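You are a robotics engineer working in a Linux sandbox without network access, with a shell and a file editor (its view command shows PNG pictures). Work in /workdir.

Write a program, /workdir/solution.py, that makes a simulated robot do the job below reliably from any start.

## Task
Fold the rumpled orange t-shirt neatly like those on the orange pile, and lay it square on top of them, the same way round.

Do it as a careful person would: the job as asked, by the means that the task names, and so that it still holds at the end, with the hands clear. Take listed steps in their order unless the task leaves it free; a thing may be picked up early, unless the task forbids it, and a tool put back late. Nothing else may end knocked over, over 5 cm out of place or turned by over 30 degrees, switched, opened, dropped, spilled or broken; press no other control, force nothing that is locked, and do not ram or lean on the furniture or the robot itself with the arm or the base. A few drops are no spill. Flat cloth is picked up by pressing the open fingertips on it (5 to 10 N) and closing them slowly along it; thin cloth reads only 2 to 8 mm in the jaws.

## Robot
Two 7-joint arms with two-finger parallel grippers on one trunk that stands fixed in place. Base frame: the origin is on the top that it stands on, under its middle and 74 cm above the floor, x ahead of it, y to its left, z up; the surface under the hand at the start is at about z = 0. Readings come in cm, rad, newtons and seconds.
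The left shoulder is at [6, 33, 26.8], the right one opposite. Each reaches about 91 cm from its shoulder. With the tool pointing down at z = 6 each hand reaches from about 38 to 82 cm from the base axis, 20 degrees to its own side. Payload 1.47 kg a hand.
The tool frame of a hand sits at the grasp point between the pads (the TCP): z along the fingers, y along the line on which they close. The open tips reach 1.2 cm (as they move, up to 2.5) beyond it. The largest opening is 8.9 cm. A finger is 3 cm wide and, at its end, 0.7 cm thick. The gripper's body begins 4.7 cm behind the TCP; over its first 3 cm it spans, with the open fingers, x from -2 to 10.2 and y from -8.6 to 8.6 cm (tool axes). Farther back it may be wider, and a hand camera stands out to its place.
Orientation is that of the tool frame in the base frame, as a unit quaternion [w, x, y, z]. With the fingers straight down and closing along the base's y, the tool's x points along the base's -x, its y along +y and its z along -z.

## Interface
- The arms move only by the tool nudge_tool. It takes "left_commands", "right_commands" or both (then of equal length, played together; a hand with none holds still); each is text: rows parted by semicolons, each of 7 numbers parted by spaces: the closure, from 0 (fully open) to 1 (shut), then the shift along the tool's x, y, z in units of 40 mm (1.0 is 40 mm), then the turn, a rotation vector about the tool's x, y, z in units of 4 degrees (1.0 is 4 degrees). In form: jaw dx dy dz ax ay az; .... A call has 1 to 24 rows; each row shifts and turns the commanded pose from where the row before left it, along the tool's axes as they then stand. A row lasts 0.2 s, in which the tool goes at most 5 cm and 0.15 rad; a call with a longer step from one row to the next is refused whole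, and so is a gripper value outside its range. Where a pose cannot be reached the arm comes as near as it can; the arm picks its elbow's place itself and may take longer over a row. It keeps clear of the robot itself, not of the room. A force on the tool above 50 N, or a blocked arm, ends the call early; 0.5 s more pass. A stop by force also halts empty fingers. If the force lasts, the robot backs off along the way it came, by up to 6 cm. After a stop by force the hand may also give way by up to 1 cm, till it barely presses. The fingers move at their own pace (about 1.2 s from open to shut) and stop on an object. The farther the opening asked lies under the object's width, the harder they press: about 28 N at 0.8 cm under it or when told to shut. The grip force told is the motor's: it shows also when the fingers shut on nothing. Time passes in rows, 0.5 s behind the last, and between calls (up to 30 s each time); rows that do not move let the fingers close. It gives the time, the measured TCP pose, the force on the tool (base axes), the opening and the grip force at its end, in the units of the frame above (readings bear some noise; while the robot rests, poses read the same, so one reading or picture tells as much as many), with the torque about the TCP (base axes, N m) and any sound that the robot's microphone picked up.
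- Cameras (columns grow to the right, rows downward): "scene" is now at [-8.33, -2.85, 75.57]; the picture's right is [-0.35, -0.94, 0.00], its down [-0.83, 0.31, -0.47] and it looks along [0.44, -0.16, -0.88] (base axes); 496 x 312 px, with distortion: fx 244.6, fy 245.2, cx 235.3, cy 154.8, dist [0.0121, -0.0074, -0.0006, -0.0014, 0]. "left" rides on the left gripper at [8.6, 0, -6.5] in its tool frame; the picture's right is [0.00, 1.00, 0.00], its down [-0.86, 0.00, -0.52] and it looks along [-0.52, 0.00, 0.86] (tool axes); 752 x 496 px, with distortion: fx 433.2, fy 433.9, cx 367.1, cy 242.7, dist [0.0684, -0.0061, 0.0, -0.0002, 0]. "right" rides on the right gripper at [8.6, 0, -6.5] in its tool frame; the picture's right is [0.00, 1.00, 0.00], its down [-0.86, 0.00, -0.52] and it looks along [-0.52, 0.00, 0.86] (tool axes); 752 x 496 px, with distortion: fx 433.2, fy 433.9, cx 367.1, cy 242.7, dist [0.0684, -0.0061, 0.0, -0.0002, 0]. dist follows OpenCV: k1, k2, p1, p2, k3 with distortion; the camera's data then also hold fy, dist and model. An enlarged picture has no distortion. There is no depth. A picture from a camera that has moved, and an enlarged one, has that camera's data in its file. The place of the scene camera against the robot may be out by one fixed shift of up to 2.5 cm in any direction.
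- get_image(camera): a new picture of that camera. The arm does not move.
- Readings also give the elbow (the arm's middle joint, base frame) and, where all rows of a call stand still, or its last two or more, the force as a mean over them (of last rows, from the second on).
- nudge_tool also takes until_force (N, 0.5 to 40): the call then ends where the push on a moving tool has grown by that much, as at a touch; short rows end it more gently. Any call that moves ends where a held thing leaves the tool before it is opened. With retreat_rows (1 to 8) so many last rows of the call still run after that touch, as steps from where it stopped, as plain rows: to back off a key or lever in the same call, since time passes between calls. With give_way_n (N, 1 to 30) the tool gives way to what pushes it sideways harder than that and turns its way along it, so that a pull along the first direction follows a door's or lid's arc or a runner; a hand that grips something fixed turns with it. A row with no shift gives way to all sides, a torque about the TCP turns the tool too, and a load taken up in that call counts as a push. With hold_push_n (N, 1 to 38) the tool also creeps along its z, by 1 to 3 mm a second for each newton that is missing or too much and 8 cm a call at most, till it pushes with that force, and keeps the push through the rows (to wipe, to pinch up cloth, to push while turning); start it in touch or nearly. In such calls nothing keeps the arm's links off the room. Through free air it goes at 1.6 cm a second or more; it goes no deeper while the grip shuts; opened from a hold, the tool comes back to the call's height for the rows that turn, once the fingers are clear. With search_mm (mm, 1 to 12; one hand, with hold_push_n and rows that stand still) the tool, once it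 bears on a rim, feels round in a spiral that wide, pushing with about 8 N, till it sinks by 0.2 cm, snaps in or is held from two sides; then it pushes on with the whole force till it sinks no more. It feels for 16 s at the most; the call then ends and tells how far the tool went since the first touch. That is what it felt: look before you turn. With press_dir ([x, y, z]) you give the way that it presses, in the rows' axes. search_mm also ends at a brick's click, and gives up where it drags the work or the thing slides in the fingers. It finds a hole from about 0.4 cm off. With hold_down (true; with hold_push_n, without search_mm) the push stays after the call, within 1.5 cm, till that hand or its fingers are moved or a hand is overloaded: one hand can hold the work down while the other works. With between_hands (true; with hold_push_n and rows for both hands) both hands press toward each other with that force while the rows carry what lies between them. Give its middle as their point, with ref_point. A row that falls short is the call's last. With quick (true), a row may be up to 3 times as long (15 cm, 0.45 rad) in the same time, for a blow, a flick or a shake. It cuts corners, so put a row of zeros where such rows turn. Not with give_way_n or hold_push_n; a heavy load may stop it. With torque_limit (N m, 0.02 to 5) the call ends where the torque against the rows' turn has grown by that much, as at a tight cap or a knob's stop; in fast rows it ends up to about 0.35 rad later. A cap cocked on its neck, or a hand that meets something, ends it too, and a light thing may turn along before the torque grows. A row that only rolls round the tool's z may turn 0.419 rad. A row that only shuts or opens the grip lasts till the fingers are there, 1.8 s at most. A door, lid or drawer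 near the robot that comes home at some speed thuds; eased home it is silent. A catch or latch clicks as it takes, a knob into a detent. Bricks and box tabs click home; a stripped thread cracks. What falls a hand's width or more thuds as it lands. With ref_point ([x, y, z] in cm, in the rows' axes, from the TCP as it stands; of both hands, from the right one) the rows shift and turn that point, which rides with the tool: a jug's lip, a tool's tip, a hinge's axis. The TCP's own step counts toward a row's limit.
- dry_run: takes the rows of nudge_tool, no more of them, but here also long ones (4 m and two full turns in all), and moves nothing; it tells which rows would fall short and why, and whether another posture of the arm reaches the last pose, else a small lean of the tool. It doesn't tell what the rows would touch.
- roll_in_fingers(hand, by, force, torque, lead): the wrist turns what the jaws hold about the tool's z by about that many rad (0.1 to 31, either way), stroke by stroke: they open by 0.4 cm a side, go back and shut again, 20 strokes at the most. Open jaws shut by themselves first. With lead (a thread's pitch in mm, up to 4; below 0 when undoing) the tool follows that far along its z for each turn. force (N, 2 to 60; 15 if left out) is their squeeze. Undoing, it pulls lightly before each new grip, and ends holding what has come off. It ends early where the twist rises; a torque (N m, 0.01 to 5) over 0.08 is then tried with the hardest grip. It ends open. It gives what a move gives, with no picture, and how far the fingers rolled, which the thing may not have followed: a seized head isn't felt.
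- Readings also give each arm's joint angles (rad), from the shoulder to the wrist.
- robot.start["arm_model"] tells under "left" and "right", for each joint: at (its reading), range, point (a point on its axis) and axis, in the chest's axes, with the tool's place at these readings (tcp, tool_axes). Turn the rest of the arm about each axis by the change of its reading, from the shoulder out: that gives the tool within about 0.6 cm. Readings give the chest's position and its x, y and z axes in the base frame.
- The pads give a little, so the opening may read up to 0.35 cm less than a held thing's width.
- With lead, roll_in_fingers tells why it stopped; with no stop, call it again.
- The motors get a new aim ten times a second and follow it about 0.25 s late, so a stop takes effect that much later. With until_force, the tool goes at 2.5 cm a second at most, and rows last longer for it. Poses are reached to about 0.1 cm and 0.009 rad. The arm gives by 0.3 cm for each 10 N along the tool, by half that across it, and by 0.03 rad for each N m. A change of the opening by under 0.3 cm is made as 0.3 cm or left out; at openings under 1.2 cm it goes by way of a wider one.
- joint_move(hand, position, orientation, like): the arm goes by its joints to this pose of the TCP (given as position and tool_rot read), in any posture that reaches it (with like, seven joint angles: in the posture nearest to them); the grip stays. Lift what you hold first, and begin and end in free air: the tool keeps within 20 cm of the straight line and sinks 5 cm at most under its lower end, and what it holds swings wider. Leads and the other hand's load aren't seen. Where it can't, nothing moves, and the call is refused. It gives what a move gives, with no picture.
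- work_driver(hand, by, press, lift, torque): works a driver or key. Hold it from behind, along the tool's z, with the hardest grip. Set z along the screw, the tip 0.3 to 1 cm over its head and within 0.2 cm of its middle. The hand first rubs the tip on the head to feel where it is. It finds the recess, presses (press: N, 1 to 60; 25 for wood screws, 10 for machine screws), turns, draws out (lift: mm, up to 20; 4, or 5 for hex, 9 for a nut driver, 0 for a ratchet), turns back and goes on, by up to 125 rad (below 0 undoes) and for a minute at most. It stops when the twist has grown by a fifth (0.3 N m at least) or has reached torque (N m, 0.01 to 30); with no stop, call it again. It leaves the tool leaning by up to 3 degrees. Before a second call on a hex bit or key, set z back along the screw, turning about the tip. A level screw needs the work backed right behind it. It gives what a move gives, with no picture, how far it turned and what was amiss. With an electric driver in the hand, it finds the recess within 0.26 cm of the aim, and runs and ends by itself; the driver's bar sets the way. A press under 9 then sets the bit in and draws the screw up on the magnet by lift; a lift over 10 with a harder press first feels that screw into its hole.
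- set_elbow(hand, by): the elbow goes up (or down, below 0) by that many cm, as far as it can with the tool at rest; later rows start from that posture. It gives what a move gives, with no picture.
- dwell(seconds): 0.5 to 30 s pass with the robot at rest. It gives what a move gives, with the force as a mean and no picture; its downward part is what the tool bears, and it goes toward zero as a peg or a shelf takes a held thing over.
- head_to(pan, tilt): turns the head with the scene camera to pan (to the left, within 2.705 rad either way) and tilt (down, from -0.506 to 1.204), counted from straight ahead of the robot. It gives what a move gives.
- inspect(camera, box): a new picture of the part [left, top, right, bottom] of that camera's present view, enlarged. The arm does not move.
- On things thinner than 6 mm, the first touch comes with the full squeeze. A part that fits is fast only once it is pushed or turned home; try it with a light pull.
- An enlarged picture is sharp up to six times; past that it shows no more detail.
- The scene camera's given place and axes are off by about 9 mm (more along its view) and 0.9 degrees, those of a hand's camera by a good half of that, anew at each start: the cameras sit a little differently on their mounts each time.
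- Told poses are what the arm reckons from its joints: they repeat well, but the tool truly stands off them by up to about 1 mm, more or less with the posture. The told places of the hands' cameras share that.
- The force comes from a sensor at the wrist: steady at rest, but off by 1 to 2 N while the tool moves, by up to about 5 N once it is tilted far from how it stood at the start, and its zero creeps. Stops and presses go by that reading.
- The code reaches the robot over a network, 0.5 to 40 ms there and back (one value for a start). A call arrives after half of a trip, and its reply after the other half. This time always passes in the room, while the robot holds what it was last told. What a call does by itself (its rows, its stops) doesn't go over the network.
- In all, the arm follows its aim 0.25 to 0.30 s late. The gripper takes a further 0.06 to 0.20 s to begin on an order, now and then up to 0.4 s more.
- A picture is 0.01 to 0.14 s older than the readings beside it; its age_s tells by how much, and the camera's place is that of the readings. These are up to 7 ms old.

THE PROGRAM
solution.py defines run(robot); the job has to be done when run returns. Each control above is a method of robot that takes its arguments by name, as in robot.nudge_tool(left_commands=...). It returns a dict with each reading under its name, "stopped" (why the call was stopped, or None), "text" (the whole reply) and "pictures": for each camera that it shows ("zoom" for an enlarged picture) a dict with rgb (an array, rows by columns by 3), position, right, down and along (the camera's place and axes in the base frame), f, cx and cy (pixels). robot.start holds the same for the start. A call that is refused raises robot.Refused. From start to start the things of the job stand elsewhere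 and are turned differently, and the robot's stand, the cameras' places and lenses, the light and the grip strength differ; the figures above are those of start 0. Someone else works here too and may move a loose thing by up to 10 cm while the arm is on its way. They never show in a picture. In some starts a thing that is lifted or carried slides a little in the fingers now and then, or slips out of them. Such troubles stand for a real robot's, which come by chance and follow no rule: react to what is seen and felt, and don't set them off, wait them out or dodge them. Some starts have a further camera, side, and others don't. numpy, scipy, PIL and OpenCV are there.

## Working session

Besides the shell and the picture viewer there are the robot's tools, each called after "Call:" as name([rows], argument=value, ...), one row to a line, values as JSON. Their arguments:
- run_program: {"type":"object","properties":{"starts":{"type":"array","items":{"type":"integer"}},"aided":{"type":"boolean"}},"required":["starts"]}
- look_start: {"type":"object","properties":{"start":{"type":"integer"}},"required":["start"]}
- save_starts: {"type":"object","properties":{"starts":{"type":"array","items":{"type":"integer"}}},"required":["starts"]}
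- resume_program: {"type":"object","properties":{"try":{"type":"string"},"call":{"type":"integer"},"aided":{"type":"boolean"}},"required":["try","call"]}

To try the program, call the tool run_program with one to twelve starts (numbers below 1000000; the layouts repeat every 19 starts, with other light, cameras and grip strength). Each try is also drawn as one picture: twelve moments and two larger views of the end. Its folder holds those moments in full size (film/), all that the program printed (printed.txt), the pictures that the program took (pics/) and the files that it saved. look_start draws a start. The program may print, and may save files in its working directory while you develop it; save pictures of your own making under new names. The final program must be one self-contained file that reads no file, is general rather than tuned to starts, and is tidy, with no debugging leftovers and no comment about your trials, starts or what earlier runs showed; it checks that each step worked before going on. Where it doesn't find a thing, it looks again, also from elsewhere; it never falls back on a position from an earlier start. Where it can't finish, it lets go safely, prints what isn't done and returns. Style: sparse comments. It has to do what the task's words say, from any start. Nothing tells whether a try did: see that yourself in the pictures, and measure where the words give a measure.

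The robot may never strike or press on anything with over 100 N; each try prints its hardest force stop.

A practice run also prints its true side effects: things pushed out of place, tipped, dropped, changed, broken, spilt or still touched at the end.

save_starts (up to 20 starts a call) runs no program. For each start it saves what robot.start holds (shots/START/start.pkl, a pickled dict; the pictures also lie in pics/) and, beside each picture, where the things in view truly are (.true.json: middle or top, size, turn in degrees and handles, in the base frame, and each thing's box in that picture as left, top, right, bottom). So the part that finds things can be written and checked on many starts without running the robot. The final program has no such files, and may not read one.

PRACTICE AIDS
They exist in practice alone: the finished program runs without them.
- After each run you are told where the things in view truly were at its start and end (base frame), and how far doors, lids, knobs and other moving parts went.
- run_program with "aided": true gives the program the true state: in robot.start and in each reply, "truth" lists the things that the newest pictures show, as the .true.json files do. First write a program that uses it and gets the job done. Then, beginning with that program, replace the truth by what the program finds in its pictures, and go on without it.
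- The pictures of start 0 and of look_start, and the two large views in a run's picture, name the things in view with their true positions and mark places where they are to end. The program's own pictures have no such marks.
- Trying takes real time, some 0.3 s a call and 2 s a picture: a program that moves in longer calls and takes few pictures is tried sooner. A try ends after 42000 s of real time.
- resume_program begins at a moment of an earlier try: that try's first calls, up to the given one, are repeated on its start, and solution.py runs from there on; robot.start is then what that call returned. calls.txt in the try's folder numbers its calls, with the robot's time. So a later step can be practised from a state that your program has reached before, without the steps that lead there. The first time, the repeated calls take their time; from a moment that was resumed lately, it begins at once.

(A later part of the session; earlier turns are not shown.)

```bash
cd /workdir; for s in 2 7 0 11 13 9; do echo "=== $s"; grep -v "^   #" runs/009_start$s/log.txt | cut -c1-250 | grep -v "^TRUTH"; done
```

```text
=== 2
survey ->  t=14 hem [[33.6, -19.0, 0.1], [37.9, -24.1, 0.1]] sleeves [[40.6, -27.3, 0.5], [27.7, -13.2, 0.1]] neck [37.4, -30.7, 0.1] open 0.24 top 7.3
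NOTE survey 61.9 [35.4 20.7] -161.56 [18.6 22.5] 5.91 {'left': array([ 0.1, -0. , -0.1, -0. , -0.1,  0.1]), 'right': array([-0. ,  0.2,  0.1,  0.2,  0. ,  0. ])}
take_heap -> left t=28 hem [[33.6, -19.0, 0.1], [37.9, -24.1, 0.1]] sleeves [[40.6, -27.3, 0.5], [27.5, -12.9, 0.0]] neck [37.4, -30.7, 0.2] open 0.24 top 7.1
take_lowest ->  t=45 hem [[32.0, 3.9, 0.1], [44.4, -17.1, 0.3]] sleeves [[43.9, -15.8, 1.1], [25.1, 18.6, 11.7]] neck [34.8, -1.9, 3.2] open 0.31 top 14.8
stretch -> 44.32 t=50 hem [[41.6, 6.6, 13.9], [42.0, -23.3, 11.0]] sleeves [[42.0, -36.1, 42.2], [40.5, 10.9, 40.6]] neck [39.9, -12.8, 33.3] open 0.16 top 43.8
take_lowest -> FAIL t=64 hem [[40.5, -2.7, 0.2], [42.2, -20.8, 0.1]] sleeves [[34.4, -42.0, 13.6], [50.5, -1.9, 0.5]] neck [33.9, -20.0, 3.0] open 0.33 top 14.1
NOTE SETBACK the left hand holds no cloth
let_go ->  t=70 hem [[40.7, -3.0, 0.2], [42.2, -20.8, 0.1]] sleeves [[32.8, -45.2, 1.0], [49.2, -2.4, 1.0]] neck [33.9, -20.0, 2.5] open 0.35 top 4.9
take_heap -> left t=80 hem [[40.7, -3.2, 0.1], [42.2, -20.8, 0.1]] sleeves [[32.8, -45.2, 1.0], [49.3, -2.4, 1.0]] neck [33.9, -20.0, 2.5] open 0.34 top 4.7
take_lowest ->  t=98 hem [[28.1, 19.8, 9.4], [34.1, 0.9, 0.1]] sleeves [[36.3, -22.9, 0.8], [36.6, -8.0, 2.8]] neck [43.6, -6.9, 0.3] open 0.33 top 14.0
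stretch -> 52.23 t=104 hem [[45.3, 12.4, 40.8], [41.4, -9.1, 21.9]] sleeves [[41.6, -38.8, 41.2], [45.0, 4.1, 16.6]] neck [42.5, -20.8, 22.7] open 0.15 top 43.0
lay_out ->  t=108 hem [[27.1, 10.0, 7.2], [29.6, -7.2, 0.1]] sleeves [[23.3, -39.6, 8.2], [45.3, 2.2, 0.9]] neck [38.0, -22.9, 0.2] open 0.5 top 9.9
take_apex -> False t=124 hem [[24.2, 9.1, 0.6], [29.5, -9.3, 0.2]] sleeves [[23.3, -39.6, 8.2], [43.9, 0.9, 1.2]] neck [39.9, -24.1, 0.2] open 0.58 top 9.7
stretch -> 46.9 t=130 hem [[41.2, 3.3, 8.4], [41.9, -25.0, 10.4]] sleeves [[42.7, -36.1, 41.6], [42.7, 14.7, 39.7]] neck [47.2, -9.7, 40.4] open 0.19 top 43.1
lay_out ->  t=133 hem [[53.1, -0.8, 0.3], [50.4, -31.4, 1.3]] sleeves [[24.8, -39.9, 8.6], [25.3, 9.9, 7.1]] neck [28.8, -14.0, 5.4] open 0.68 top 10.0
take_hem ->  t=149 hem [[54.6, -2.8, 0.5], [48.8, -31.5, 1.3]] sleeves [[25.3, -35.2, 0.8], [24.3, 10.1, 7.2]] neck [29.0, -10.4, 1.4] open 0.72 top 9.9
stretch -> FAIL t=155 hem [[42.1, -33.3, 37.5], [41.8, -45.2, 11.6]] sleeves [[42.1, -28.0, 0.1], [40.2, -32.4, 4.3]] neck [47.6, -29.0, 0.1] open 0.16 top 38.2
NOTE SETBACK the left hand holds no cloth
let_go ->  t=163 hem [[38.6, -16.1, 4.0], [29.1, -16.3, 2.0]] sleeves [[41.0, -21.5, 0.1], [35.1, -7.4, 0.1]] neck [43.5, -23.8, 1.2] open 0.2 top 10.1
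take_heap -> right t=176 hem [[37.9, -16.8, 3.8], [28.9, -16.2, 1.8]] sleeves [[41.1, -21.6, 0.1], [35.1, -7.5, 0.1]] neck [43.3, -24.1, 1.3] open 0.2 top 9.8
take_lowest -> FAIL t=177 hem [[38.1, -16.6, 3.8], [28.9, -16.2, 1.8]] sleeves [[41.0, -21.6, 0.1], [35.1, -7.5, 0.1]] neck [43.3, -24.1, 1.2] open 0.2 top 9.7
NOTE SETBACK stopped in row 3 (right hand): the held thing left the tool; the commanded pose is now the measured one
let_go ->  t=180 hem [[38.1, -16.6, 3.9], [28.9, -16.2, 1.8]] sleeves [[41.0, -21.6, 0.1], [35.1, -7.5, 0.1]] neck [43.3, -24.1, 1.2] open 0.2 top 9.7
 {'name': 'folded orange t-shirt', 'centre': [35.2, 20.6, 5.2], 'size': [18.9, 22.9, 2.1], 'yaw': 106.0, 'tilt': 0, 'foot_top_z': [4.2, 6.2]}
 {'name': 'folded orange t-shirt', 'centre': [34.7, 21.1, 3.1], 'size': [18.9, 22.9, 2.1], 'yaw': 108.0, 'tilt': 0, 'foot_top_z': [1.8, 4.3]}
 {'name': 'folded orange t-shirt', 'centre': [34.3, 20.1, 1.0], 'size': [18.9, 22.9, 2.1], 'yaw': 105.0, 'tilt': 0, 'foot_top_z': [-0.2, 2.2]}]
=== 7
survey ->  t=14 hem [[43.1, -18.4, 0.1], [43.9, -25.1, 0.1]] sleeves [[44.5, -29.3, 0.5], [41.4, -10.4, 0.1]] neck [39.9, -30.3, 0.1] open 0.24 top 7.3
NOTE survey 61.9 [35.2 19.3] 169.56 [18.6 22.5] 4.66 {'left': array([ 0.2, -0.1,  0.1, -0.1, -0.1, -0.2]), 'right': array([-0.2, -0.3, -0.1, -0.3,  0.2,  0. ])}
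take_heap -> right t=29 hem [[43.1, -18.4, 0.1], [43.9, -25.1, 0.1]] sleeves [[44.5, -29.2, 0.6], [41.3, -9.8, 0.0]] neck [39.8, -30.1, 0.1] open 0.24 top 7.0
take_lowest ->  t=41 hem [[47.4, -21.7, 0.9], [51.0, -13.0, 0.3]] sleeves [[44.9, -12.9, 0.0], [35.0, -39.5, 12.7]] neck [33.8, -25.8, 1.5] open 0.3 top 13.5
stretch -> 41.19 t=46 hem [[45.1, -12.6, 20.9], [45.0, 2.7, 40.5]] sleeves [[45.3, 8.8, 38.4], [44.8, -33.1, 41.7]] neck [37.8, -11.9, 31.6] open 0.19 top 43.2
take_lowest ->  t=66 hem [[33.8, -4.8, 0.5], [27.4, 11.2, 9.6]] sleeves [[31.1, 18.6, 12.0], [41.3, -11.1, 0.3]] neck [35.8, -4.1, 5.0] open 0.27 top 12.9
stretch -> 47.13 t=73 hem [[41.5, -11.7, 33.5], [41.2, 4.5, 43.2]] sleeves [[46.4, 10.0, 42.6], [42.0, -36.8, 41.5]] neck [35.1, -12.7, 38.8] open 0.24 top 43.4
take_lowest ->  t=89 hem [[37.9, -12.5, 1.7], [49.8, -2.7, 1.4]] sleeves [[52.5, -4.4, 1.3], [34.1, -41.4, 11.2]] neck [34.2, -18.6, 2.8] open 0.34 top 12.4
stretch -> 51.96 t=94 hem [[39.8, -7.1, 26.1], [42.0, 12.5, 42.9]] sleeves [[43.6, 0.1, 11.3], [41.9, -39.3, 41.6]] neck [43.9, -24.7, 20.3] open 0.2 top 43.5
lay_out ->  t=99 hem [[35.8, -9.8, 0.2], [24.1, 10.0, 8.6]] sleeves [[51.7, -2.1, 0.8], [23.5, -40.2, 7.3]] neck [42.0, -26.6, 0.2] open 0.63 top 9.2
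take_apex -> False t=116 hem [[36.0, -10.9, 0.2], [19.3, 8.9, 1.3]] sleeves [[49.0, -3.3, 0.7], [23.5, -40.4, 7.2]] neck [43.2, -27.3, 0.2] open 0.71 top 8.6
stretch -> 51.72 t=122 hem [[42.6, -26.1, 11.6], [41.8, 2.9, 11.2]] sleeves [[42.1, 12.9, 42.2], [42.6, -38.1, 41.5]] neck [46.8, -12.3, 36.8] open 0.19 top 43.0
NOTE SETBACK the hands do not hold the two sleeves
let_go ->  t=127 hem [[33.2, -26.1, 0.2], [31.8, 1.3, 0.4]] sleeves [[39.4, 9.3, 4.4], [38.0, -35.4, 0.1]] neck [41.7, -10.9, 0.5] open 0.29 top 5.3
take_heap -> left t=141 hem [[33.2, -26.0, 0.2], [31.3, 1.1, 0.8]] sleeves [[39.9, 9.6, 4.2], [38.1, -35.3, 0.1]] neck [41.5, -10.6, 0.6] open 0.29 top 5.3
take_lowest ->  t=159 hem [[37.4, -0.6, 0.1], [30.9, 11.3, 5.5]] sleeves [[29.9, 21.7, 7.2], [39.2, -10.1, 0.3]] neck [36.3, 9.2, 7.4] open 0.24 top 12.8
stretch -> 33.71 t=164 hem [[40.8, -15.3, 14.5], [42.7, 3.8, 29.2]] sleeves [[43.1, 9.6, 33.0], [41.6, -28.6, 41.0]] neck [45.3, -10.4, 43.3] open 0.2 top 44.1
take_lowest ->  t=184 hem [[35.2, -22.9, 0.2], [43.7, -9.2, 0.1]] sleeves [[43.5, -6.7, 0.3], [33.4, -40.1, 11.5]] neck [43.5, -28.6, 0.2] open 0.33 top 13.3
stretch -> 43.17 t=189 hem [[40.4, -30.9, 12.7], [41.5, -0.5, 12.1]] sleeves [[42.0, 8.0, 41.5], [41.8, -33.3, 41.6]] neck [47.6, -16.1, 36.9] open 0.2 top 43.4
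take_lowest ->  t=209 hem [[51.9, -18.4, 0.3], [44.2, -0.9, 0.2]] sleeves [[26.9, 16.3, 11.5], [42.5, -23.9, 1.1]] neck [37.4, -2.9, 3.1] open 0.37 top 12.4
stretch -> 52.38 t=215 hem [[41.9, -40.2, 41.6], [44.3, -15.7, 24.6]] sleeves [[42.0, 12.6, 41.8], [42.2, -25.7, 13.3]] neck [41.3, -0.8, 20.5] open 0.15 top 43.1
lay_out ->  t=220 hem [[24.0, -41.2, 7.5], [36.3, -17.4, 1.7]] sleeves [[24.2, 10.3, 7.5], [46.6, -28.0, 1.2]] neck [40.2, -2.7, 0.2] open 0.51 top 8.6
take_apex -> True t=236 hem [[24.0, -41.2, 7.5], [36.5, -18.8, 1.7]] sleeves [[25.9, 6.0, 2.7], [45.8, -28.5, 1.1]] neck [39.4, -3.6, 0.2] open 0.54 top 8.3
stretch -> 39.29 t=244 hem [[42.9, 7.5, 11.2], [42.6, 4.7, 0.2]] sleeves [[42.6, 9.3, 2.5], [42.1, 5.5, 46.9]] neck [47.8, 13.1, 24.5] open 0.1 top 47.6
lay_by_side -> FAIL t=248 hem [[63.9, -17.0, -5.0], [66.3, -4.1, -21.8]] sleeves [[62.0, -1.8, -19.6], [36.7, -4.0, 6.6]] neck [57.9, 7.5, 0.3] open 0.3 top 7.2
NOTE SETBACK the right hand holds no cloth
let_go ->  t=252 hem [[59.9, -14.4, -73.8], [67.4, -1.8, -73.9]] sleeves [[58.3, 4.3, -73.9], [81.3, 1.2, -73.6]] neck [67.4, -0.8, -68.1] open 0.24 top -66.5
take_heap -> FAIL t=254 hem [[59.9, -14.4, -73.8], [67.4, -1.8, -73.9]] sleeves [[58.3, 4.3, -73.9], [81.3, 1.2, -73.6]] neck [67.4, -0.8, -68.1] open 0.24 top -66.5
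NOTE SETBACK the shirt is not in view
let_go ->  t=258 hem [[59.9, -14.4, -73.8], [67.4, -1.8, -73.9]] sleeves [[58.3, 4.3, -73.9], [81.3, 1.2, -73.6]] neck [67.4, -0.8, -68.1] open 0.24 top -66.5
 {'name': 'folded orange t-shirt', 'centre': [33.6, 21.6, 5.2], 'size': [18.9, 22.9, 2.1], 'yaw': 42.0, 'tilt': 0, 'foot_top_z': [4.2, 6.2]}
 {'name': 'folded orange t-shirt', 'centre': [35.0, 20.7, 3.1], 'size': [18.9, 22.9, 2.1], 'yaw': 78.0, 'tilt': 0, 'foot_top_z': [1.8, 4.3]}
 {'name': 'folded orange t-shirt', 'centre': [34.3, 20.0, 1.0], 'size': [18.9, 22.9, 2.1], 'yaw': 76.0, 'tilt': 0, 'foot_top_z': [-0.2, 2.2]}]
=== 0
survey ->  t=14 hem [[30.3, -6.7, 0.1], [32.5, -13.0, 0.1]] sleeves [[34.0, -16.9, 0.5], [26.8, 0.8, 0.1]] neck [29.8, -19.0, 0.1] open 0.24 top 7.3
NOTE survey 56.9 [25.2 16.8] 174.05 [18.6 22.2] 5.97 {'left': array([-0.1,  0. , -0. ,  0. ,  0.1,  0. ]), 'right': array([ 0.3, -0.2,  0. , -0.2, -0.2, -0.1])}
take_heap -> right t=29 hem [[30.3, -6.7, 0.1], [32.5, -13.0, 0.1]] sleeves [[34.0, -16.9, 0.6], [26.4, 1.7, 0.0]] neck [29.7, -18.9, 0.2] open 0.24 top 7.0
take_lowest ->  t=43 hem [[48.2, -25.6, 0.6], [48.9, -16.4, 0.2]] sleeves [[45.0, -10.9, 0.0], [36.5, -39.2, 12.6]] neck [35.8, -25.9, 1.0] open 0.28 top 14.7
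stretch -> 39.22 t=48 hem [[46.0, -14.0, 19.8], [46.9, 4.5, 36.4]] sleeves [[41.5, 8.3, 22.3], [45.1, -30.3, 41.2]] neck [38.1, -16.6, 24.0] open 0.17 top 43.5
take_lowest ->  t=66 hem [[31.7, -6.4, 0.4], [33.9, 12.1, 10.5]] sleeves [[32.7, 7.2, 5.1], [37.4, -12.0, 0.6]] neck [38.2, 2.9, 0.2] open 0.27 top 14.6
stretch -> 44.65 t=73 hem [[42.0, -21.2, 41.7], [45.8, 0.7, 38.7]] sleeves [[45.2, 9.8, 22.6], [42.0, -34.4, 41.9]] neck [42.0, -15.7, 24.3] open 0.18 top 44.2
take_lowest ->  t=91 hem [[34.8, -9.9, 1.7], [40.1, -4.5, 0.2]] sleeves [[48.5, -4.3, 0.2], [33.6, -40.0, 13.3]] neck [46.0, -25.6, 0.2] open 0.32 top 14.5
stretch -> 48.47 t=96 hem [[41.7, -25.9, 11.4], [42.7, 4.1, 11.3]] sleeves [[42.1, 10.1, 41.8], [42.0, -36.1, 42.2]] neck [45.9, -11.5, 34.9] open 0.19 top 43.4
lay_out ->  t=100 hem [[47.2, -30.3, 1.2], [47.9, 1.3, 1.2]] sleeves [[23.9, 6.1, 8.9], [24.2, -38.9, 9.2]] neck [28.7, -14.9, 1.1] open 0.59 top 10.4
take_apex -> True t=117 hem [[48.3, -28.4, 1.7], [46.7, 1.4, 1.2]] sleeves [[21.6, 6.3, 0.5], [24.2, -38.9, 9.3]] neck [29.3, -16.6, 0.6] open 0.64 top 10.4
take_lowest ->  t=135 hem [[27.2, 12.5, 12.5], [37.4, -2.9, 4.8]] sleeves [[46.2, -13.1, 0.1], [41.3, -10.7, 3.8]] neck [46.7, -19.4, 0.8] open 0.27 top 13.6
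stretch -> 48.68 t=140 hem [[43.2, 8.6, 40.0], [43.5, -1.9, 19.1]] sleeves [[41.3, -30.7, 21.9], [36.6, -18.5, 29.4]] neck [43.0, -38.9, 42.6] open 0.22 top 42.7
lay_out ->  t=144 hem [[25.1, 5.0, 7.2], [42.6, -4.9, 0.2]] sleeves [[36.4, -32.8, 1.4], [23.8, -20.9, 0.6]] neck [25.1, -41.7, 9.7] open 0.49 top 10.0
take_apex -> False t=158 hem [[24.2, 0.9, 1.9], [42.3, -5.6, 0.2]] sleeves [[36.8, -33.4, 1.3], [23.9, -22.3, 0.5]] neck [25.1, -41.8, 9.7] open 0.52 top 10.0
stretch -> 44.77 t=164 hem [[42.2, 2.9, 17.4], [42.3, 9.6, 39.5]] sleeves [[45.1, -20.7, 27.5], [37.5, -27.9, 16.9]] neck [41.4, -33.5, 42.3] open 0.18 top 43.4
lay_out ->  t=167 hem [[42.9, -1.3, 0.2], [25.0, 4.2, 6.9]] sleeves [[34.6, -25.8, 2.6], [33.0, -29.8, 0.8]] neck [23.5, -38.0, 9.4] open 0.48 top 10.8
take_hem ->  t=183 hem [[44.6, -3.3, 0.4], [25.4, 4.6, 7.1]] sleeves [[33.8, -24.5, 2.9], [32.7, -29.0, 0.8]] neck [22.5, -36.4, 2.4] open 0.53 top 10.8
stretch -> 31.4 t=189 hem [[42.0, -24.4, 37.7], [42.0, -1.3, 45.9]] sleeves [[38.1, -1.3, 12.8], [44.8, -20.0, 5.8]] neck [41.4, 0.2, 3.7] open 0.17 top 48.2
lay_by_side -> True t=194 hem [[19.2, -31.9, 1.3], [11.3, -8.3, 1.3]] sleeves [[46.1, -5.8, 0.8], [49.3, -28.3, 0.8]] neck [51.5, -9.7, 0.6] open 0.75 top 5.3
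fold_near_side ->  t=198 hem [[27.6, -31.3, 0.9], [36.3, -11.2, 2.0]] sleeves [[48.1, -6.5, 0.6], [49.3, -29.1, 0.8]] neck [53.0, -10.8, 0.4] open 0.58 top 5.3
NOTE near fold [ 32.3 -34.6] 78.29 0.71 [-11.3 -12.5] [0.  5.  7.5] 1.99
fold_far_side -> FAIL t=200 hem [[27.6, -31.3, 0.9], [36.3, -11.2, 2.0]] sleeves [[48.1, -6.5, 0.6], [49.3, -29.1, 0.8]] neck [53.0, -10.8, 0.4] open 0.58 top 5.3
NOTE SETBACK the shirt does not lie flat
let_go ->  t=204 hem [[27.6, -31.3, 0.9], [36.3, -11.2, 2.0]] sleeves [[48.1, -6.5, 0.6], [49.3, -29.1, 0.8]] neck [53.0, -10.8, 0.4] open 0.58 top 5.3
take_heap -> right t=219 hem [[27.6, -31.3, 0.9], [36.3, -11.2, 2.0]] sleeves [[48.3, -6.4, 0.2], [49.3, -29.1, 0.8]] neck [53.0, -10.8, 0.5] open 0.57 top 5.3
take_lowest ->  t=235 hem [[45.4, -8.1, 0.1], [35.3, -11.7, 0.4]] sleeves [[36.5, -41.0, 8.7], [44.8, -17.9, 0.6]] neck [41.7, -39.6, 0.2] open 0.38 top 14.3
stretch -> 49.89 t=241 hem [[42.1, 10.4, 41.4], [39.1, -6.4, 24.7]] sleeves [[44.6, -36.1, 39.5], [42.7, -8.1, 16.1]] neck [42.2, -31.4, 27.0] open 0.18 top 43.7
lay_out ->  t=244 hem [[24.1, 6.9, 8.7], [29.0, -8.5, 0.6]] sleeves [[26.2, -38.3, 5.7], [44.0, -11.5, 0.7]] neck [32.6, -34.7, 0.2] open 0.44 top 10.8
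take_apex -> False t=259 hem [[26.9, 3.9, 0.2], [28.5, -10.4, 0.6]] sleeves [[25.7, -40.0, 4.3], [41.9, -12.8, 1.0]] neck [33.8, -36.0, 0.2] open 0.47 top 10.0
stretch -> 43.12 t=266 hem [[44.8, 2.3, 12.3], [43.3, -25.8, 8.1]] sleeves [[39.1, -32.1, 38.5], [42.2, 8.6, 42.5]] neck [41.4, -17.5, 45.0] open 0.14 top 47.3
lay_out ->  t=269 hem [[48.3, -1.1, 1.4], [52.8, -31.7, 0.3]] sleeves [[22.0, -36.1, 4.3], [24.1, 3.8, 9.6]] neck [20.3, -21.7, 5.4] open 0.7 top 10.4
take_hem -> FAIL t=274 hem [[49.9, -0.8, 1.4], [51.7, -32.0, 0.3]] sleeves [[20.3, -33.6, 1.2], [24.1, 3.8, 9.7]] neck [19.4, -18.9, 0.2] open 0.72 top 10.4
TIME UP
=== 11
survey ->  t=12 hem [[28.7, -6.7, 0.1], [32.9, -11.9, 0.1]] sleeves [[35.5, -15.2, 0.5], [23.0, -0.7, 0.1]] neck [32.1, -18.5, 0.1] open 0.24 top 7.3
NOTE survey 61.5 [47.5 26.7] -180.0 [18.2 22.2] 4.07 {'left': array([ 0.3, -0.1,  0. , -0.1, -0.2, -0.1]), 'right': array([-0.1, -0.2, -0.1, -0.2,  0.1, -0. ])}
take_heap -> right t=27 hem [[28.7, -6.7, 0.1], [32.9, -11.9, 0.1]] sleeves [[35.5, -15.2, 0.6], [23.0, 0.0, 0.1]] neck [32.0, -18.4, 0.1] open 0.24 top 7.0
take_lowest ->  t=46 hem [[46.1, -21.6, 1.8], [51.0, -15.4, 0.3]] sleeves [[44.8, -10.2, 0.1], [35.2, -41.0, 10.4]] neck [34.1, -23.2, 2.3] open 0.28 top 13.1
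stretch -> 40.42 t=51 hem [[43.7, -24.9, 14.5], [40.4, 4.1, 16.2]] sleeves [[46.1, 3.2, 38.3], [43.3, -32.0, 40.1]] neck [37.8, -13.2, 29.9] open 0.15 top 43.6
take_lowest ->  t=70 hem [[40.4, -13.3, 0.7], [32.3, -4.7, 0.8]] sleeves [[27.8, 11.0, 7.0], [44.8, -2.9, 0.1]] neck [31.5, -3.1, 2.9] open 0.26 top 12.4
stretch -> 47.31 t=77 hem [[41.9, -35.7, 42.1], [38.6, -11.6, 25.9]] sleeves [[43.5, 4.3, 42.5], [42.9, -21.4, 12.8]] neck [46.1, -9.9, 32.9] open 0.18 top 43.3
take_lowest ->  t=98 hem [[33.8, -40.2, 11.4], [32.8, -23.0, 0.2]] sleeves [[44.4, 3.8, 0.8], [43.7, -18.0, 0.1]] neck [45.3, -9.2, 0.2] open 0.38 top 12.2
stretch -> 56.36 t=103 hem [[42.0, -40.3, 42.3], [39.0, -16.8, 24.7]] sleeves [[42.0, 14.7, 42.3], [41.8, -25.3, 12.8]] neck [43.1, -1.0, 21.1] open 0.15 top 43.1
lay_out ->  t=108 hem [[23.9, -39.1, 7.6], [26.4, -16.5, 0.2]] sleeves [[24.1, 14.3, 7.7], [49.3, -24.5, 0.7]] neck [40.4, -0.4, 0.2] open 0.58 top 8.4
take_apex -> True t=125 hem [[23.9, -39.2, 7.6], [27.0, -18.1, 0.1]] sleeves [[17.4, 4.5, 1.1], [48.1, -24.1, 0.6]] neck [39.8, -1.2, 0.2] open 0.6 top 8.3
stretch -> 39.71 t=132 hem [[41.9, -33.0, 37.9], [35.2, -48.1, 12.4]] sleeves [[40.1, -26.5, 0.2], [49.0, -30.0, 2.7]] neck [46.2, -25.8, 1.6] open 0.16 top 38.7
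lay_by_side -> FAIL t=136 hem [[45.1, -27.1, 4.4], [66.4, -33.6, -4.2]] sleeves [[49.0, -25.5, 0.5], [64.1, -19.0, -15.5]] neck [62.2, -16.8, -2.0] open 0.23 top 5.2
NOTE SETBACK the left hand holds no cloth
let_go ->  t=141 hem [[80.0, -26.4, -73.8], [61.1, -40.9, -72.9]] sleeves [[65.8, -26.6, -70.1], [61.5, -14.0, -73.9]] neck [63.5, -12.9, -73.6] open 0.38 top -68.2
take_heap -> FAIL t=142 hem [[80.0, -26.4, -73.8], [61.1, -40.9, -72.9]] sleeves [[65.8, -26.6, -70.1], [61.5, -14.0, -73.9]] neck [63.5, -12.9, -73.6] open 0.38 top -68.2
NOTE SETBACK the shirt is not in view
let_go ->  t=144 hem [[80.0, -26.4, -73.8], [61.1, -40.9, -72.9]] sleeves [[65.8, -26.6, -70.1], [61.5, -14.0, -73.9]] neck [63.5, -12.9, -73.6] open 0.38 top -68.2
take_heap -> FAIL t=146 hem [[80.0, -26.4, -73.8], [61.1, -40.9, -72.9]] sleeves [[65.8, -26.6, -70.1], [61.5, -14.0, -73.9]] neck [63.5, -12.9, -73.6] open 0.38 top -68.2
NOTE SETBACK the shirt is not in view
let_go ->  t=149 hem [[80.0, -26.4, -73.8], [61.1, -40.9, -72.9]] sleeves [[65.8, -26.6, -70.1], [61.5, -14.0, -73.9]] neck [63.5, -12.9, -73.6] open 0.38 top -68.2
 {'name': 'folded orange t-shirt', 'centre': [47.3, 26.6, 5.2], 'size': [18.9, 22.9, 2.1], 'yaw': 88.0, 'tilt': 0, 'foot_top_z': [4.2, 6.2]}
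 {'name': 'folded orange t-shirt', 'centre': [46.9, 27.2, 3.1], 'size': [18.9, 22.9, 2.1], 'yaw': 90.0, 'tilt': 0, 'foot_top_z': [1.8, 4.3]}
 {'name': 'folded orange t-shirt', 'centre': [46.5, 26.8, 1.0], 'size': [18.9, 22.9, 2.1], 'yaw': 88.0, 'tilt': 0, 'foot_top_z': [-0.2, 2.2]}]
=== 13
survey ->  t=15 hem [[29.0, 1.5, 0.1], [33.0, -3.9, 0.1]] sleeves [[35.5, -7.2, 0.5], [23.5, 7.7, 0.1]] neck [32.0, -10.4, 0.1] open 0.24 top 7.3
NOTE survey 61.9 [32.3 26.2] 165.96 [18.3 22.4] 5.36 {'left': array([-0. ,  0.1,  0.2,  0. , -0. ,  0.2]), 'right': array([-1.1, -0.1, -0.2, -0.2,  0.9,  0.3])}
take_heap -> right t=28 hem [[29.0, 1.5, 0.1], [32.6, -3.2, 0.1]] sleeves [[34.9, -5.9, 0.1], [23.5, 7.7, 0.1]] neck [32.2, -8.0, 0.3] open 0.22 top 6.8
take_lowest ->  t=46 hem [[33.6, -13.3, 0.1], [39.2, -22.1, 0.1]] sleeves [[32.9, -37.3, 0.1], [30.5, -30.4, 0.7]] neck [31.6, -41.2, 11.7] open 0.24 top 14.7
stretch -> 33.37 t=52 hem [[46.5, 5.7, 38.4], [43.6, -5.8, 16.1]] sleeves [[39.9, -25.7, 26.8], [39.2, -11.4, 25.2]] neck [40.6, -28.2, 41.3] open 0.15 top 44.2
take_lowest ->  t=68 hem [[30.2, 16.8, 9.2], [35.9, -4.3, 2.8]] sleeves [[49.8, -6.1, 0.4], [31.8, 8.9, 0.1]] neck [34.6, -9.3, 0.2] open 0.31 top 14.4
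stretch -> 38.32 t=73 hem [[44.9, 4.3, 40.7], [39.5, -20.1, 39.0]] sleeves [[41.5, -37.8, 37.6], [40.8, -2.4, 20.1]] neck [39.0, -25.4, 30.5] open 0.21 top 44.0
take_lowest ->  t=94 hem [[45.1, -4.8, 0.5], [46.6, -19.2, 0.5]] sleeves [[33.9, -47.4, 8.5], [36.8, -12.4, 0.1]] neck [31.3, -32.9, 1.6] open 0.34 top 14.1
stretch -> 47.91 t=100 hem [[42.1, 11.2, 42.1], [45.6, -11.1, 22.6]] sleeves [[42.5, -42.0, 37.0], [41.5, -9.4, 16.8]] neck [39.1, -31.6, 30.2] open 0.18 top 43.7
lay_out ->  t=104 hem [[23.9, 12.1, 8.6], [39.0, -9.2, 0.8]] sleeves [[23.6, -39.7, 3.3], [34.0, -7.4, 0.1]] neck [27.3, -29.8, 0.2] open 0.29 top 9.9
take_apex -> False t=122 hem [[21.2, 9.8, 0.2], [37.5, -10.5, 1.7]] sleeves [[23.0, -40.2, 3.7], [33.8, -8.6, 0.1]] neck [27.8, -31.2, 0.2] open 0.33 top 9.9
take_lowest ->  t=139 hem [[43.5, 2.0, 1.4], [27.7, 16.9, 13.6]] sleeves [[31.6, -0.1, 0.1], [53.4, -14.4, 0.2]] neck [37.8, -19.4, 0.3] open 0.43 top 13.6
stretch -> 43.62 t=144 hem [[47.7, -8.9, 20.3], [42.0, 8.3, 43.3]] sleeves [[41.3, -13.9, 20.0], [42.9, -40.5, 29.5]] neck [39.4, -30.6, 38.3] open 0.19 top 44.1
take_lowest ->  t=164 hem [[45.1, -20.9, 0.1], [41.8, -10.6, 0.2]] sleeves [[32.5, -16.3, 0.1], [36.9, -47.6, 0.8]] neck [30.4, -37.5, 8.8] open 0.36 top 14.8
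stretch -> 39.68 t=169 hem [[45.8, -3.9, 25.2], [42.5, 9.9, 37.3]] sleeves [[39.6, -16.5, 16.2], [43.8, -37.0, 29.7]] neck [38.9, -27.4, 39.3] open 0.18 top 44.5
NOTE SETBACK no two opposite corners were found
let_go ->  t=178 hem [[42.2, -15.0, 1.3], [44.5, -12.2, 0.2]] sleeves [[35.9, -13.1, 0.1], [46.9, -16.2, 0.1]] neck [29.4, -12.8, 0.2] open 0.21 top 8.8
take_heap -> right t=189 hem [[42.2, -15.0, 1.3], [44.7, -12.2, 0.1]] sleeves [[35.9, -13.1, 0.1], [46.9, -16.2, 0.1]] neck [29.4, -12.8, 0.2] open 0.21 top 8.7
take_lowest ->  t=208 hem [[43.1, -22.3, 4.5], [35.2, -38.7, 9.7]] sleeves [[36.7, -11.0, 0.2], [58.0, -8.0, 0.1]] neck [43.8, -5.2, 1.0] open 0.36 top 12.8
stretch -> 52.32 t=214 hem [[39.2, -20.0, 27.6], [41.6, -36.6, 39.7]] sleeves [[42.4, -23.9, 10.9], [42.3, 13.2, 41.6]] neck [42.9, 0.3, 19.6] open 0.18 top 43.2
lay_out ->  t=219 hem [[29.0, -21.2, 0.1], [24.8, -36.9, 5.9]] sleeves [[51.2, -24.3, 0.7], [24.5, 11.9, 8.0]] neck [42.1, 0.1, 0.5] open 0.58 top 9.8
take_apex -> True t=236 hem [[29.2, -23.4, 0.2], [25.5, -37.6, 5.5]] sleeves [[50.0, -25.0, 0.7], [17.7, -5.0, 1.4]] neck [40.4, -1.3, 0.8] open 0.61 top 8.9
stretch -> 36.77 t=243 hem [[45.9, -27.3, 11.8], [41.6, -30.3, 34.2]] sleeves [[41.9, 4.9, 46.5], [42.1, -4.8, 0.1]] neck [41.8, 8.0, 20.6] open 0.18 top 47.1
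lay_by_side -> True t=249 hem [[46.5, -28.5, 0.2], [24.2, -27.5, 0.2]] sleeves [[12.2, 3.2, 1.1], [59.9, 1.3, 1.0]] neck [35.6, 11.2, 0.2] open 0.89 top 2.7
fold_near_side ->  t=254 hem [[46.5, -28.5, 0.2], [25.6, -28.0, 0.3]] sleeves [[37.5, 3.4, 1.1], [59.9, 1.3, 1.0]] neck [35.8, 11.3, 0.2] open 0.73 top 3.8
NOTE near fold [ 32.1 -25.3] 82.35 0.97 [ -8.6 -11.7] [0.  0.5 2.1] 0.87
fold_far_side -> FAIL t=271 hem [[46.5, -28.7, 0.5], [25.8, -28.1, 0.2]] sleeves [[37.5, 3.4, 1.1], [59.7, 1.3, 1.0]] neck [35.8, 11.3, 0.2] open 0.73 top 3.8
NOTE SETBACK the left hand holds no cloth
let_go ->  t=276 hem [[44.5, -28.6, 0.4], [25.7, -28.1, 0.2]] sleeves [[37.5, 3.3, 1.1], [59.4, 1.6, 0.9]] neck [35.8, 11.3, 0.2] open 0.71 top 3.8
take_heap -> FAIL t=276 hem [[44.5, -28.6, 0.4], [25.7, -28.1, 0.2]] sleeves [[37.5, 3.3, 1.1], [59.4, 1.6, 0.9]] neck [35.8, 11.3, 0.2] open 0.71 top 3.8
TIME UP
 {'name': 'folded orange t-shirt', 'centre': [32.1, 26.1, 5.2], 'size': [18.9, 22.9, 2.1], 'yaw': 74.0, 'tilt': 0, 'foot_top_z': [4.2, 6.2]}
 {'name': 'folded orange t-shirt', 'centre': [32.1, 27.3, 3.1], 'size': [18.9, 22.9, 2.1], 'yaw': 75.0, 'tilt': 0, 'foot_top_z': [1.8, 4.3]}
 {'name': 'folded orange t-shirt', 'centre': [31.4, 26.6, 1.0], 'size': [18.9, 22.9, 2.1], 'yaw': 72.0, 'tilt': 0, 'foot_top_z': [-0.2, 2.2]}]
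=== 9
survey ->  t=13 hem [[27.1, -10.4, 0.1], [32.5, -14.5, 0.1]] sleeves [[35.8, -17.0, 0.5], [20.1, -6.1, 0.1]] neck [33.4, -21.1, 0.1] open 0.24 top 7.3
NOTE survey 56.9 [32.8 28.5] -162.41 [18.3 22.2] 5.27 {'left': array([ 0.8,  0.2, -0.1,  0.2, -0.6, -0.1]), 'right': array([ 0.2,  0.2,  0.1,  0.2, -0.2, -0. ])}
take_heap -> left t=28 hem [[27.1, -10.4, 0.1], [32.5, -14.5, 0.1]] sleeves [[35.8, -17.0, 0.5], [19.6, -6.0, 0.0]] neck [33.4, -21.0, 0.2] open 0.24 top 7.1
take_lowest ->  t=46 hem [[32.2, 3.1, 0.2], [46.7, -11.2, 0.4]] sleeves [[42.0, -15.9, 0.1], [24.0, 17.0, 11.4]] neck [34.4, -1.8, 3.3] open 0.31 top 13.8
stretch -> 45.5 t=52 hem [[40.4, 32.5, 21.6], [48.6, 32.0, 2.7]] sleeves [[39.2, 12.7, 0.1], [39.5, 9.9, 41.4]] neck [38.4, 14.6, 18.6] open 0.2 top 43.4
take_lowest ->  t=69 hem [[36.7, 7.1, 0.5], [47.7, 24.3, 0.2]] sleeves [[43.4, 17.0, 0.1], [27.9, 3.3, 0.1]] neck [38.8, 3.6, 0.4] open 0.24 top 7.4
take_lowest ->  t=88 hem [[28.7, 15.9, 0.2], [26.9, 20.2, 10.9]] sleeves [[30.6, -1.0, 0.1], [26.6, -13.2, 0.1]] neck [45.8, -11.3, 0.2] open 0.38 top 14.0
stretch -> 41.67 t=93 hem [[38.2, 3.8, 25.5], [44.6, 11.3, 41.7]] sleeves [[45.8, -15.8, 20.5], [36.4, -22.0, 29.3]] neck [43.1, -34.0, 39.2] open 0.21 top 43.8
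lay_out ->  t=97 hem [[33.9, 7.9, 0.2], [26.9, 14.3, 7.4]] sleeves [[41.2, -11.9, 1.0], [23.1, -15.5, 1.3]] neck [25.8, -30.9, 5.5] open 0.37 top 10.1
take_apex -> True t=113 hem [[32.7, 7.0, 0.2], [27.3, 12.0, 0.2]] sleeves [[39.9, -13.0, 0.3], [23.2, -16.1, 1.1]] neck [26.2, -31.6, 5.6] open 0.41 top 9.4
take_lowest ->  t=135 hem [[50.2, -15.7, 0.7], [47.1, -5.3, 0.3]] sleeves [[27.6, 16.2, 12.2], [42.7, -22.0, 0.6]] neck [41.4, 1.0, 1.8] open 0.4 top 12.9
stretch -> 50.85 t=141 hem [[41.1, -27.7, 10.1], [43.1, 1.2, 10.3]] sleeves [[42.0, 11.6, 42.0], [42.1, -39.9, 41.7]] neck [44.8, -13.5, 34.7] open 0.15 top 42.8
lay_out ->  t=144 hem [[50.3, -27.2, 0.2], [50.2, 3.3, 1.5]] sleeves [[24.3, 12.7, 8.2], [24.1, -37.6, 8.1]] neck [27.3, -11.8, 0.6] open 0.63 top 9.1
take_apex -> True t=159 hem [[51.4, -26.7, 1.3], [49.2, 3.5, 1.5]] sleeves [[25.8, 9.1, 0.4], [24.1, -37.5, 8.2]] neck [28.0, -13.7, 0.6] open 0.71 top 9.1
stretch -> 38.08 t=166 hem [[43.2, 2.1, 45.4], [47.6, 10.6, 21.1]] sleeves [[39.1, -4.8, 0.7], [42.1, -30.3, 37.5]] neck [44.9, -23.1, 15.3] open 0.2 top 47.0
lay_by_side -> True t=171 hem [[11.4, 0.6, 1.4], [34.0, 2.4, 1.5]] sleeves [[57.0, 2.3, 0.8], [19.6, -25.4, 0.8]] neck [44.8, -21.0, 0.8] open 0.79 top 4.0
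fold_near_side ->  t=176 hem [[36.0, 1.7, 1.5], [36.0, 2.2, 1.3]] sleeves [[57.8, 1.6, 0.8], [26.5, -24.8, 2.4]] neck [44.9, -21.1, 0.6] open 0.61 top 3.9
NOTE near fold [ 25.7 -26.6] 69.63 0.79 [ -5.5 -13.5] [0.  4.2 7.7] 3.41
fold_far_side -> FAIL t=180 hem [[36.0, 1.7, 1.5], [36.0, 2.2, 1.3]] sleeves [[57.8, 1.6, 0.8], [26.5, -24.8, 2.4]] neck [44.9, -21.1, 0.6] open 0.61 top 3.9
NOTE SETBACK the shirt does not lie flat
let_go ->  t=185 hem [[36.0, 1.7, 1.5], [36.0, 2.2, 1.3]] sleeves [[57.8, 1.6, 0.8], [26.5, -24.8, 2.4]] neck [44.9, -21.1, 0.6] open 0.61 top 3.9
take_heap -> right t=199 hem [[36.4, 1.8, 1.6], [36.0, 2.3, 1.3]] sleeves [[57.8, 1.6, 0.8], [26.4, -24.7, 2.4]] neck [44.9, -21.1, 0.6] open 0.6 top 3.8
take_lowest ->  t=217 hem [[39.0, -30.6, 4.7], [39.1, -31.1, 3.6]] sleeves [[37.5, -8.0, 0.8], [41.1, -25.1, 0.1]] neck [40.8, -8.7, 0.2] open 0.32 top 13.0
stretch -> 47.62 t=224 hem [[43.7, -25.3, 33.8], [43.9, -25.3, 34.1]] sleeves [[36.7, -6.8, 30.6], [38.9, -7.6, 18.6]] neck [41.5, 8.6, 39.5] open 0.26 top 43.0
take_lowest ->  t=244 hem [[46.7, -20.2, 0.3], [40.8, -22.8, 1.0]] sleeves [[30.9, 6.2, 0.1], [43.5, 1.3, 0.1]] neck [28.0, 16.7, 9.7] open 0.42 top 12.4
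stretch -> 52.33 t=250 hem [[42.7, -41.0, 41.8], [37.1, -26.3, 19.9]] sleeves [[41.9, 6.9, 20.9], [45.5, -12.1, 26.2]] neck [42.5, 10.0, 40.8] open 0.19 top 42.7
lay_out ->  t=254 hem [[24.7, -39.1, 8.0], [39.0, -25.4, 0.2]] sleeves [[28.5, 6.4, 0.1], [35.6, -11.0, 1.3]] neck [25.0, 10.4, 7.1] open 0.38 top 9.2
take_apex -> True t=268 hem [[24.7, -39.3, 8.2], [39.2, -26.6, 0.1]] sleeves [[26.7, 4.2, 0.1], [36.2, -12.5, 1.1]] neck [24.0, 4.1, 1.8] open 0.43 top 9.2
stretch -> 25.35 t=273 hem [[41.3, -23.2, 37.8], [42.2, -2.2, 45.7]] sleeves [[40.2, 3.0, 11.3], [43.3, -22.1, 2.2]] neck [43.4, 0.2, 1.8] open 0.13 top 47.4
NOTE SETBACK the hands do not hold one side
let_go ->  t=280 hem [[32.8, -30.3, 1.1], [36.9, -7.3, 6.9]] sleeves [[35.3, 0.6, 1.3], [35.8, -24.3, 0.1]] neck [39.8, -2.7, 0.2] open 0.25 top 8.7
take_heap -> left t=293 hem [[32.8, -30.3, 1.1], [37.1, -7.3, 6.7]] sleeves [[35.3, 0.1, 1.4], [35.8, -24.3, 0.1]] neck [39.7, -2.8, 0.2] open 0.24 top 8.5
take_lowest -> FAIL t=297 hem [[46.0, -29.4, 11.7], [40.8, -30.1, 29.2]] sleeves [[48.3, -24.4, 46.5], [53.1, -22.5, 12.0]] neck [41.1, -26.8, 32.0] open 0.13 top 55.5
TIME UP
```

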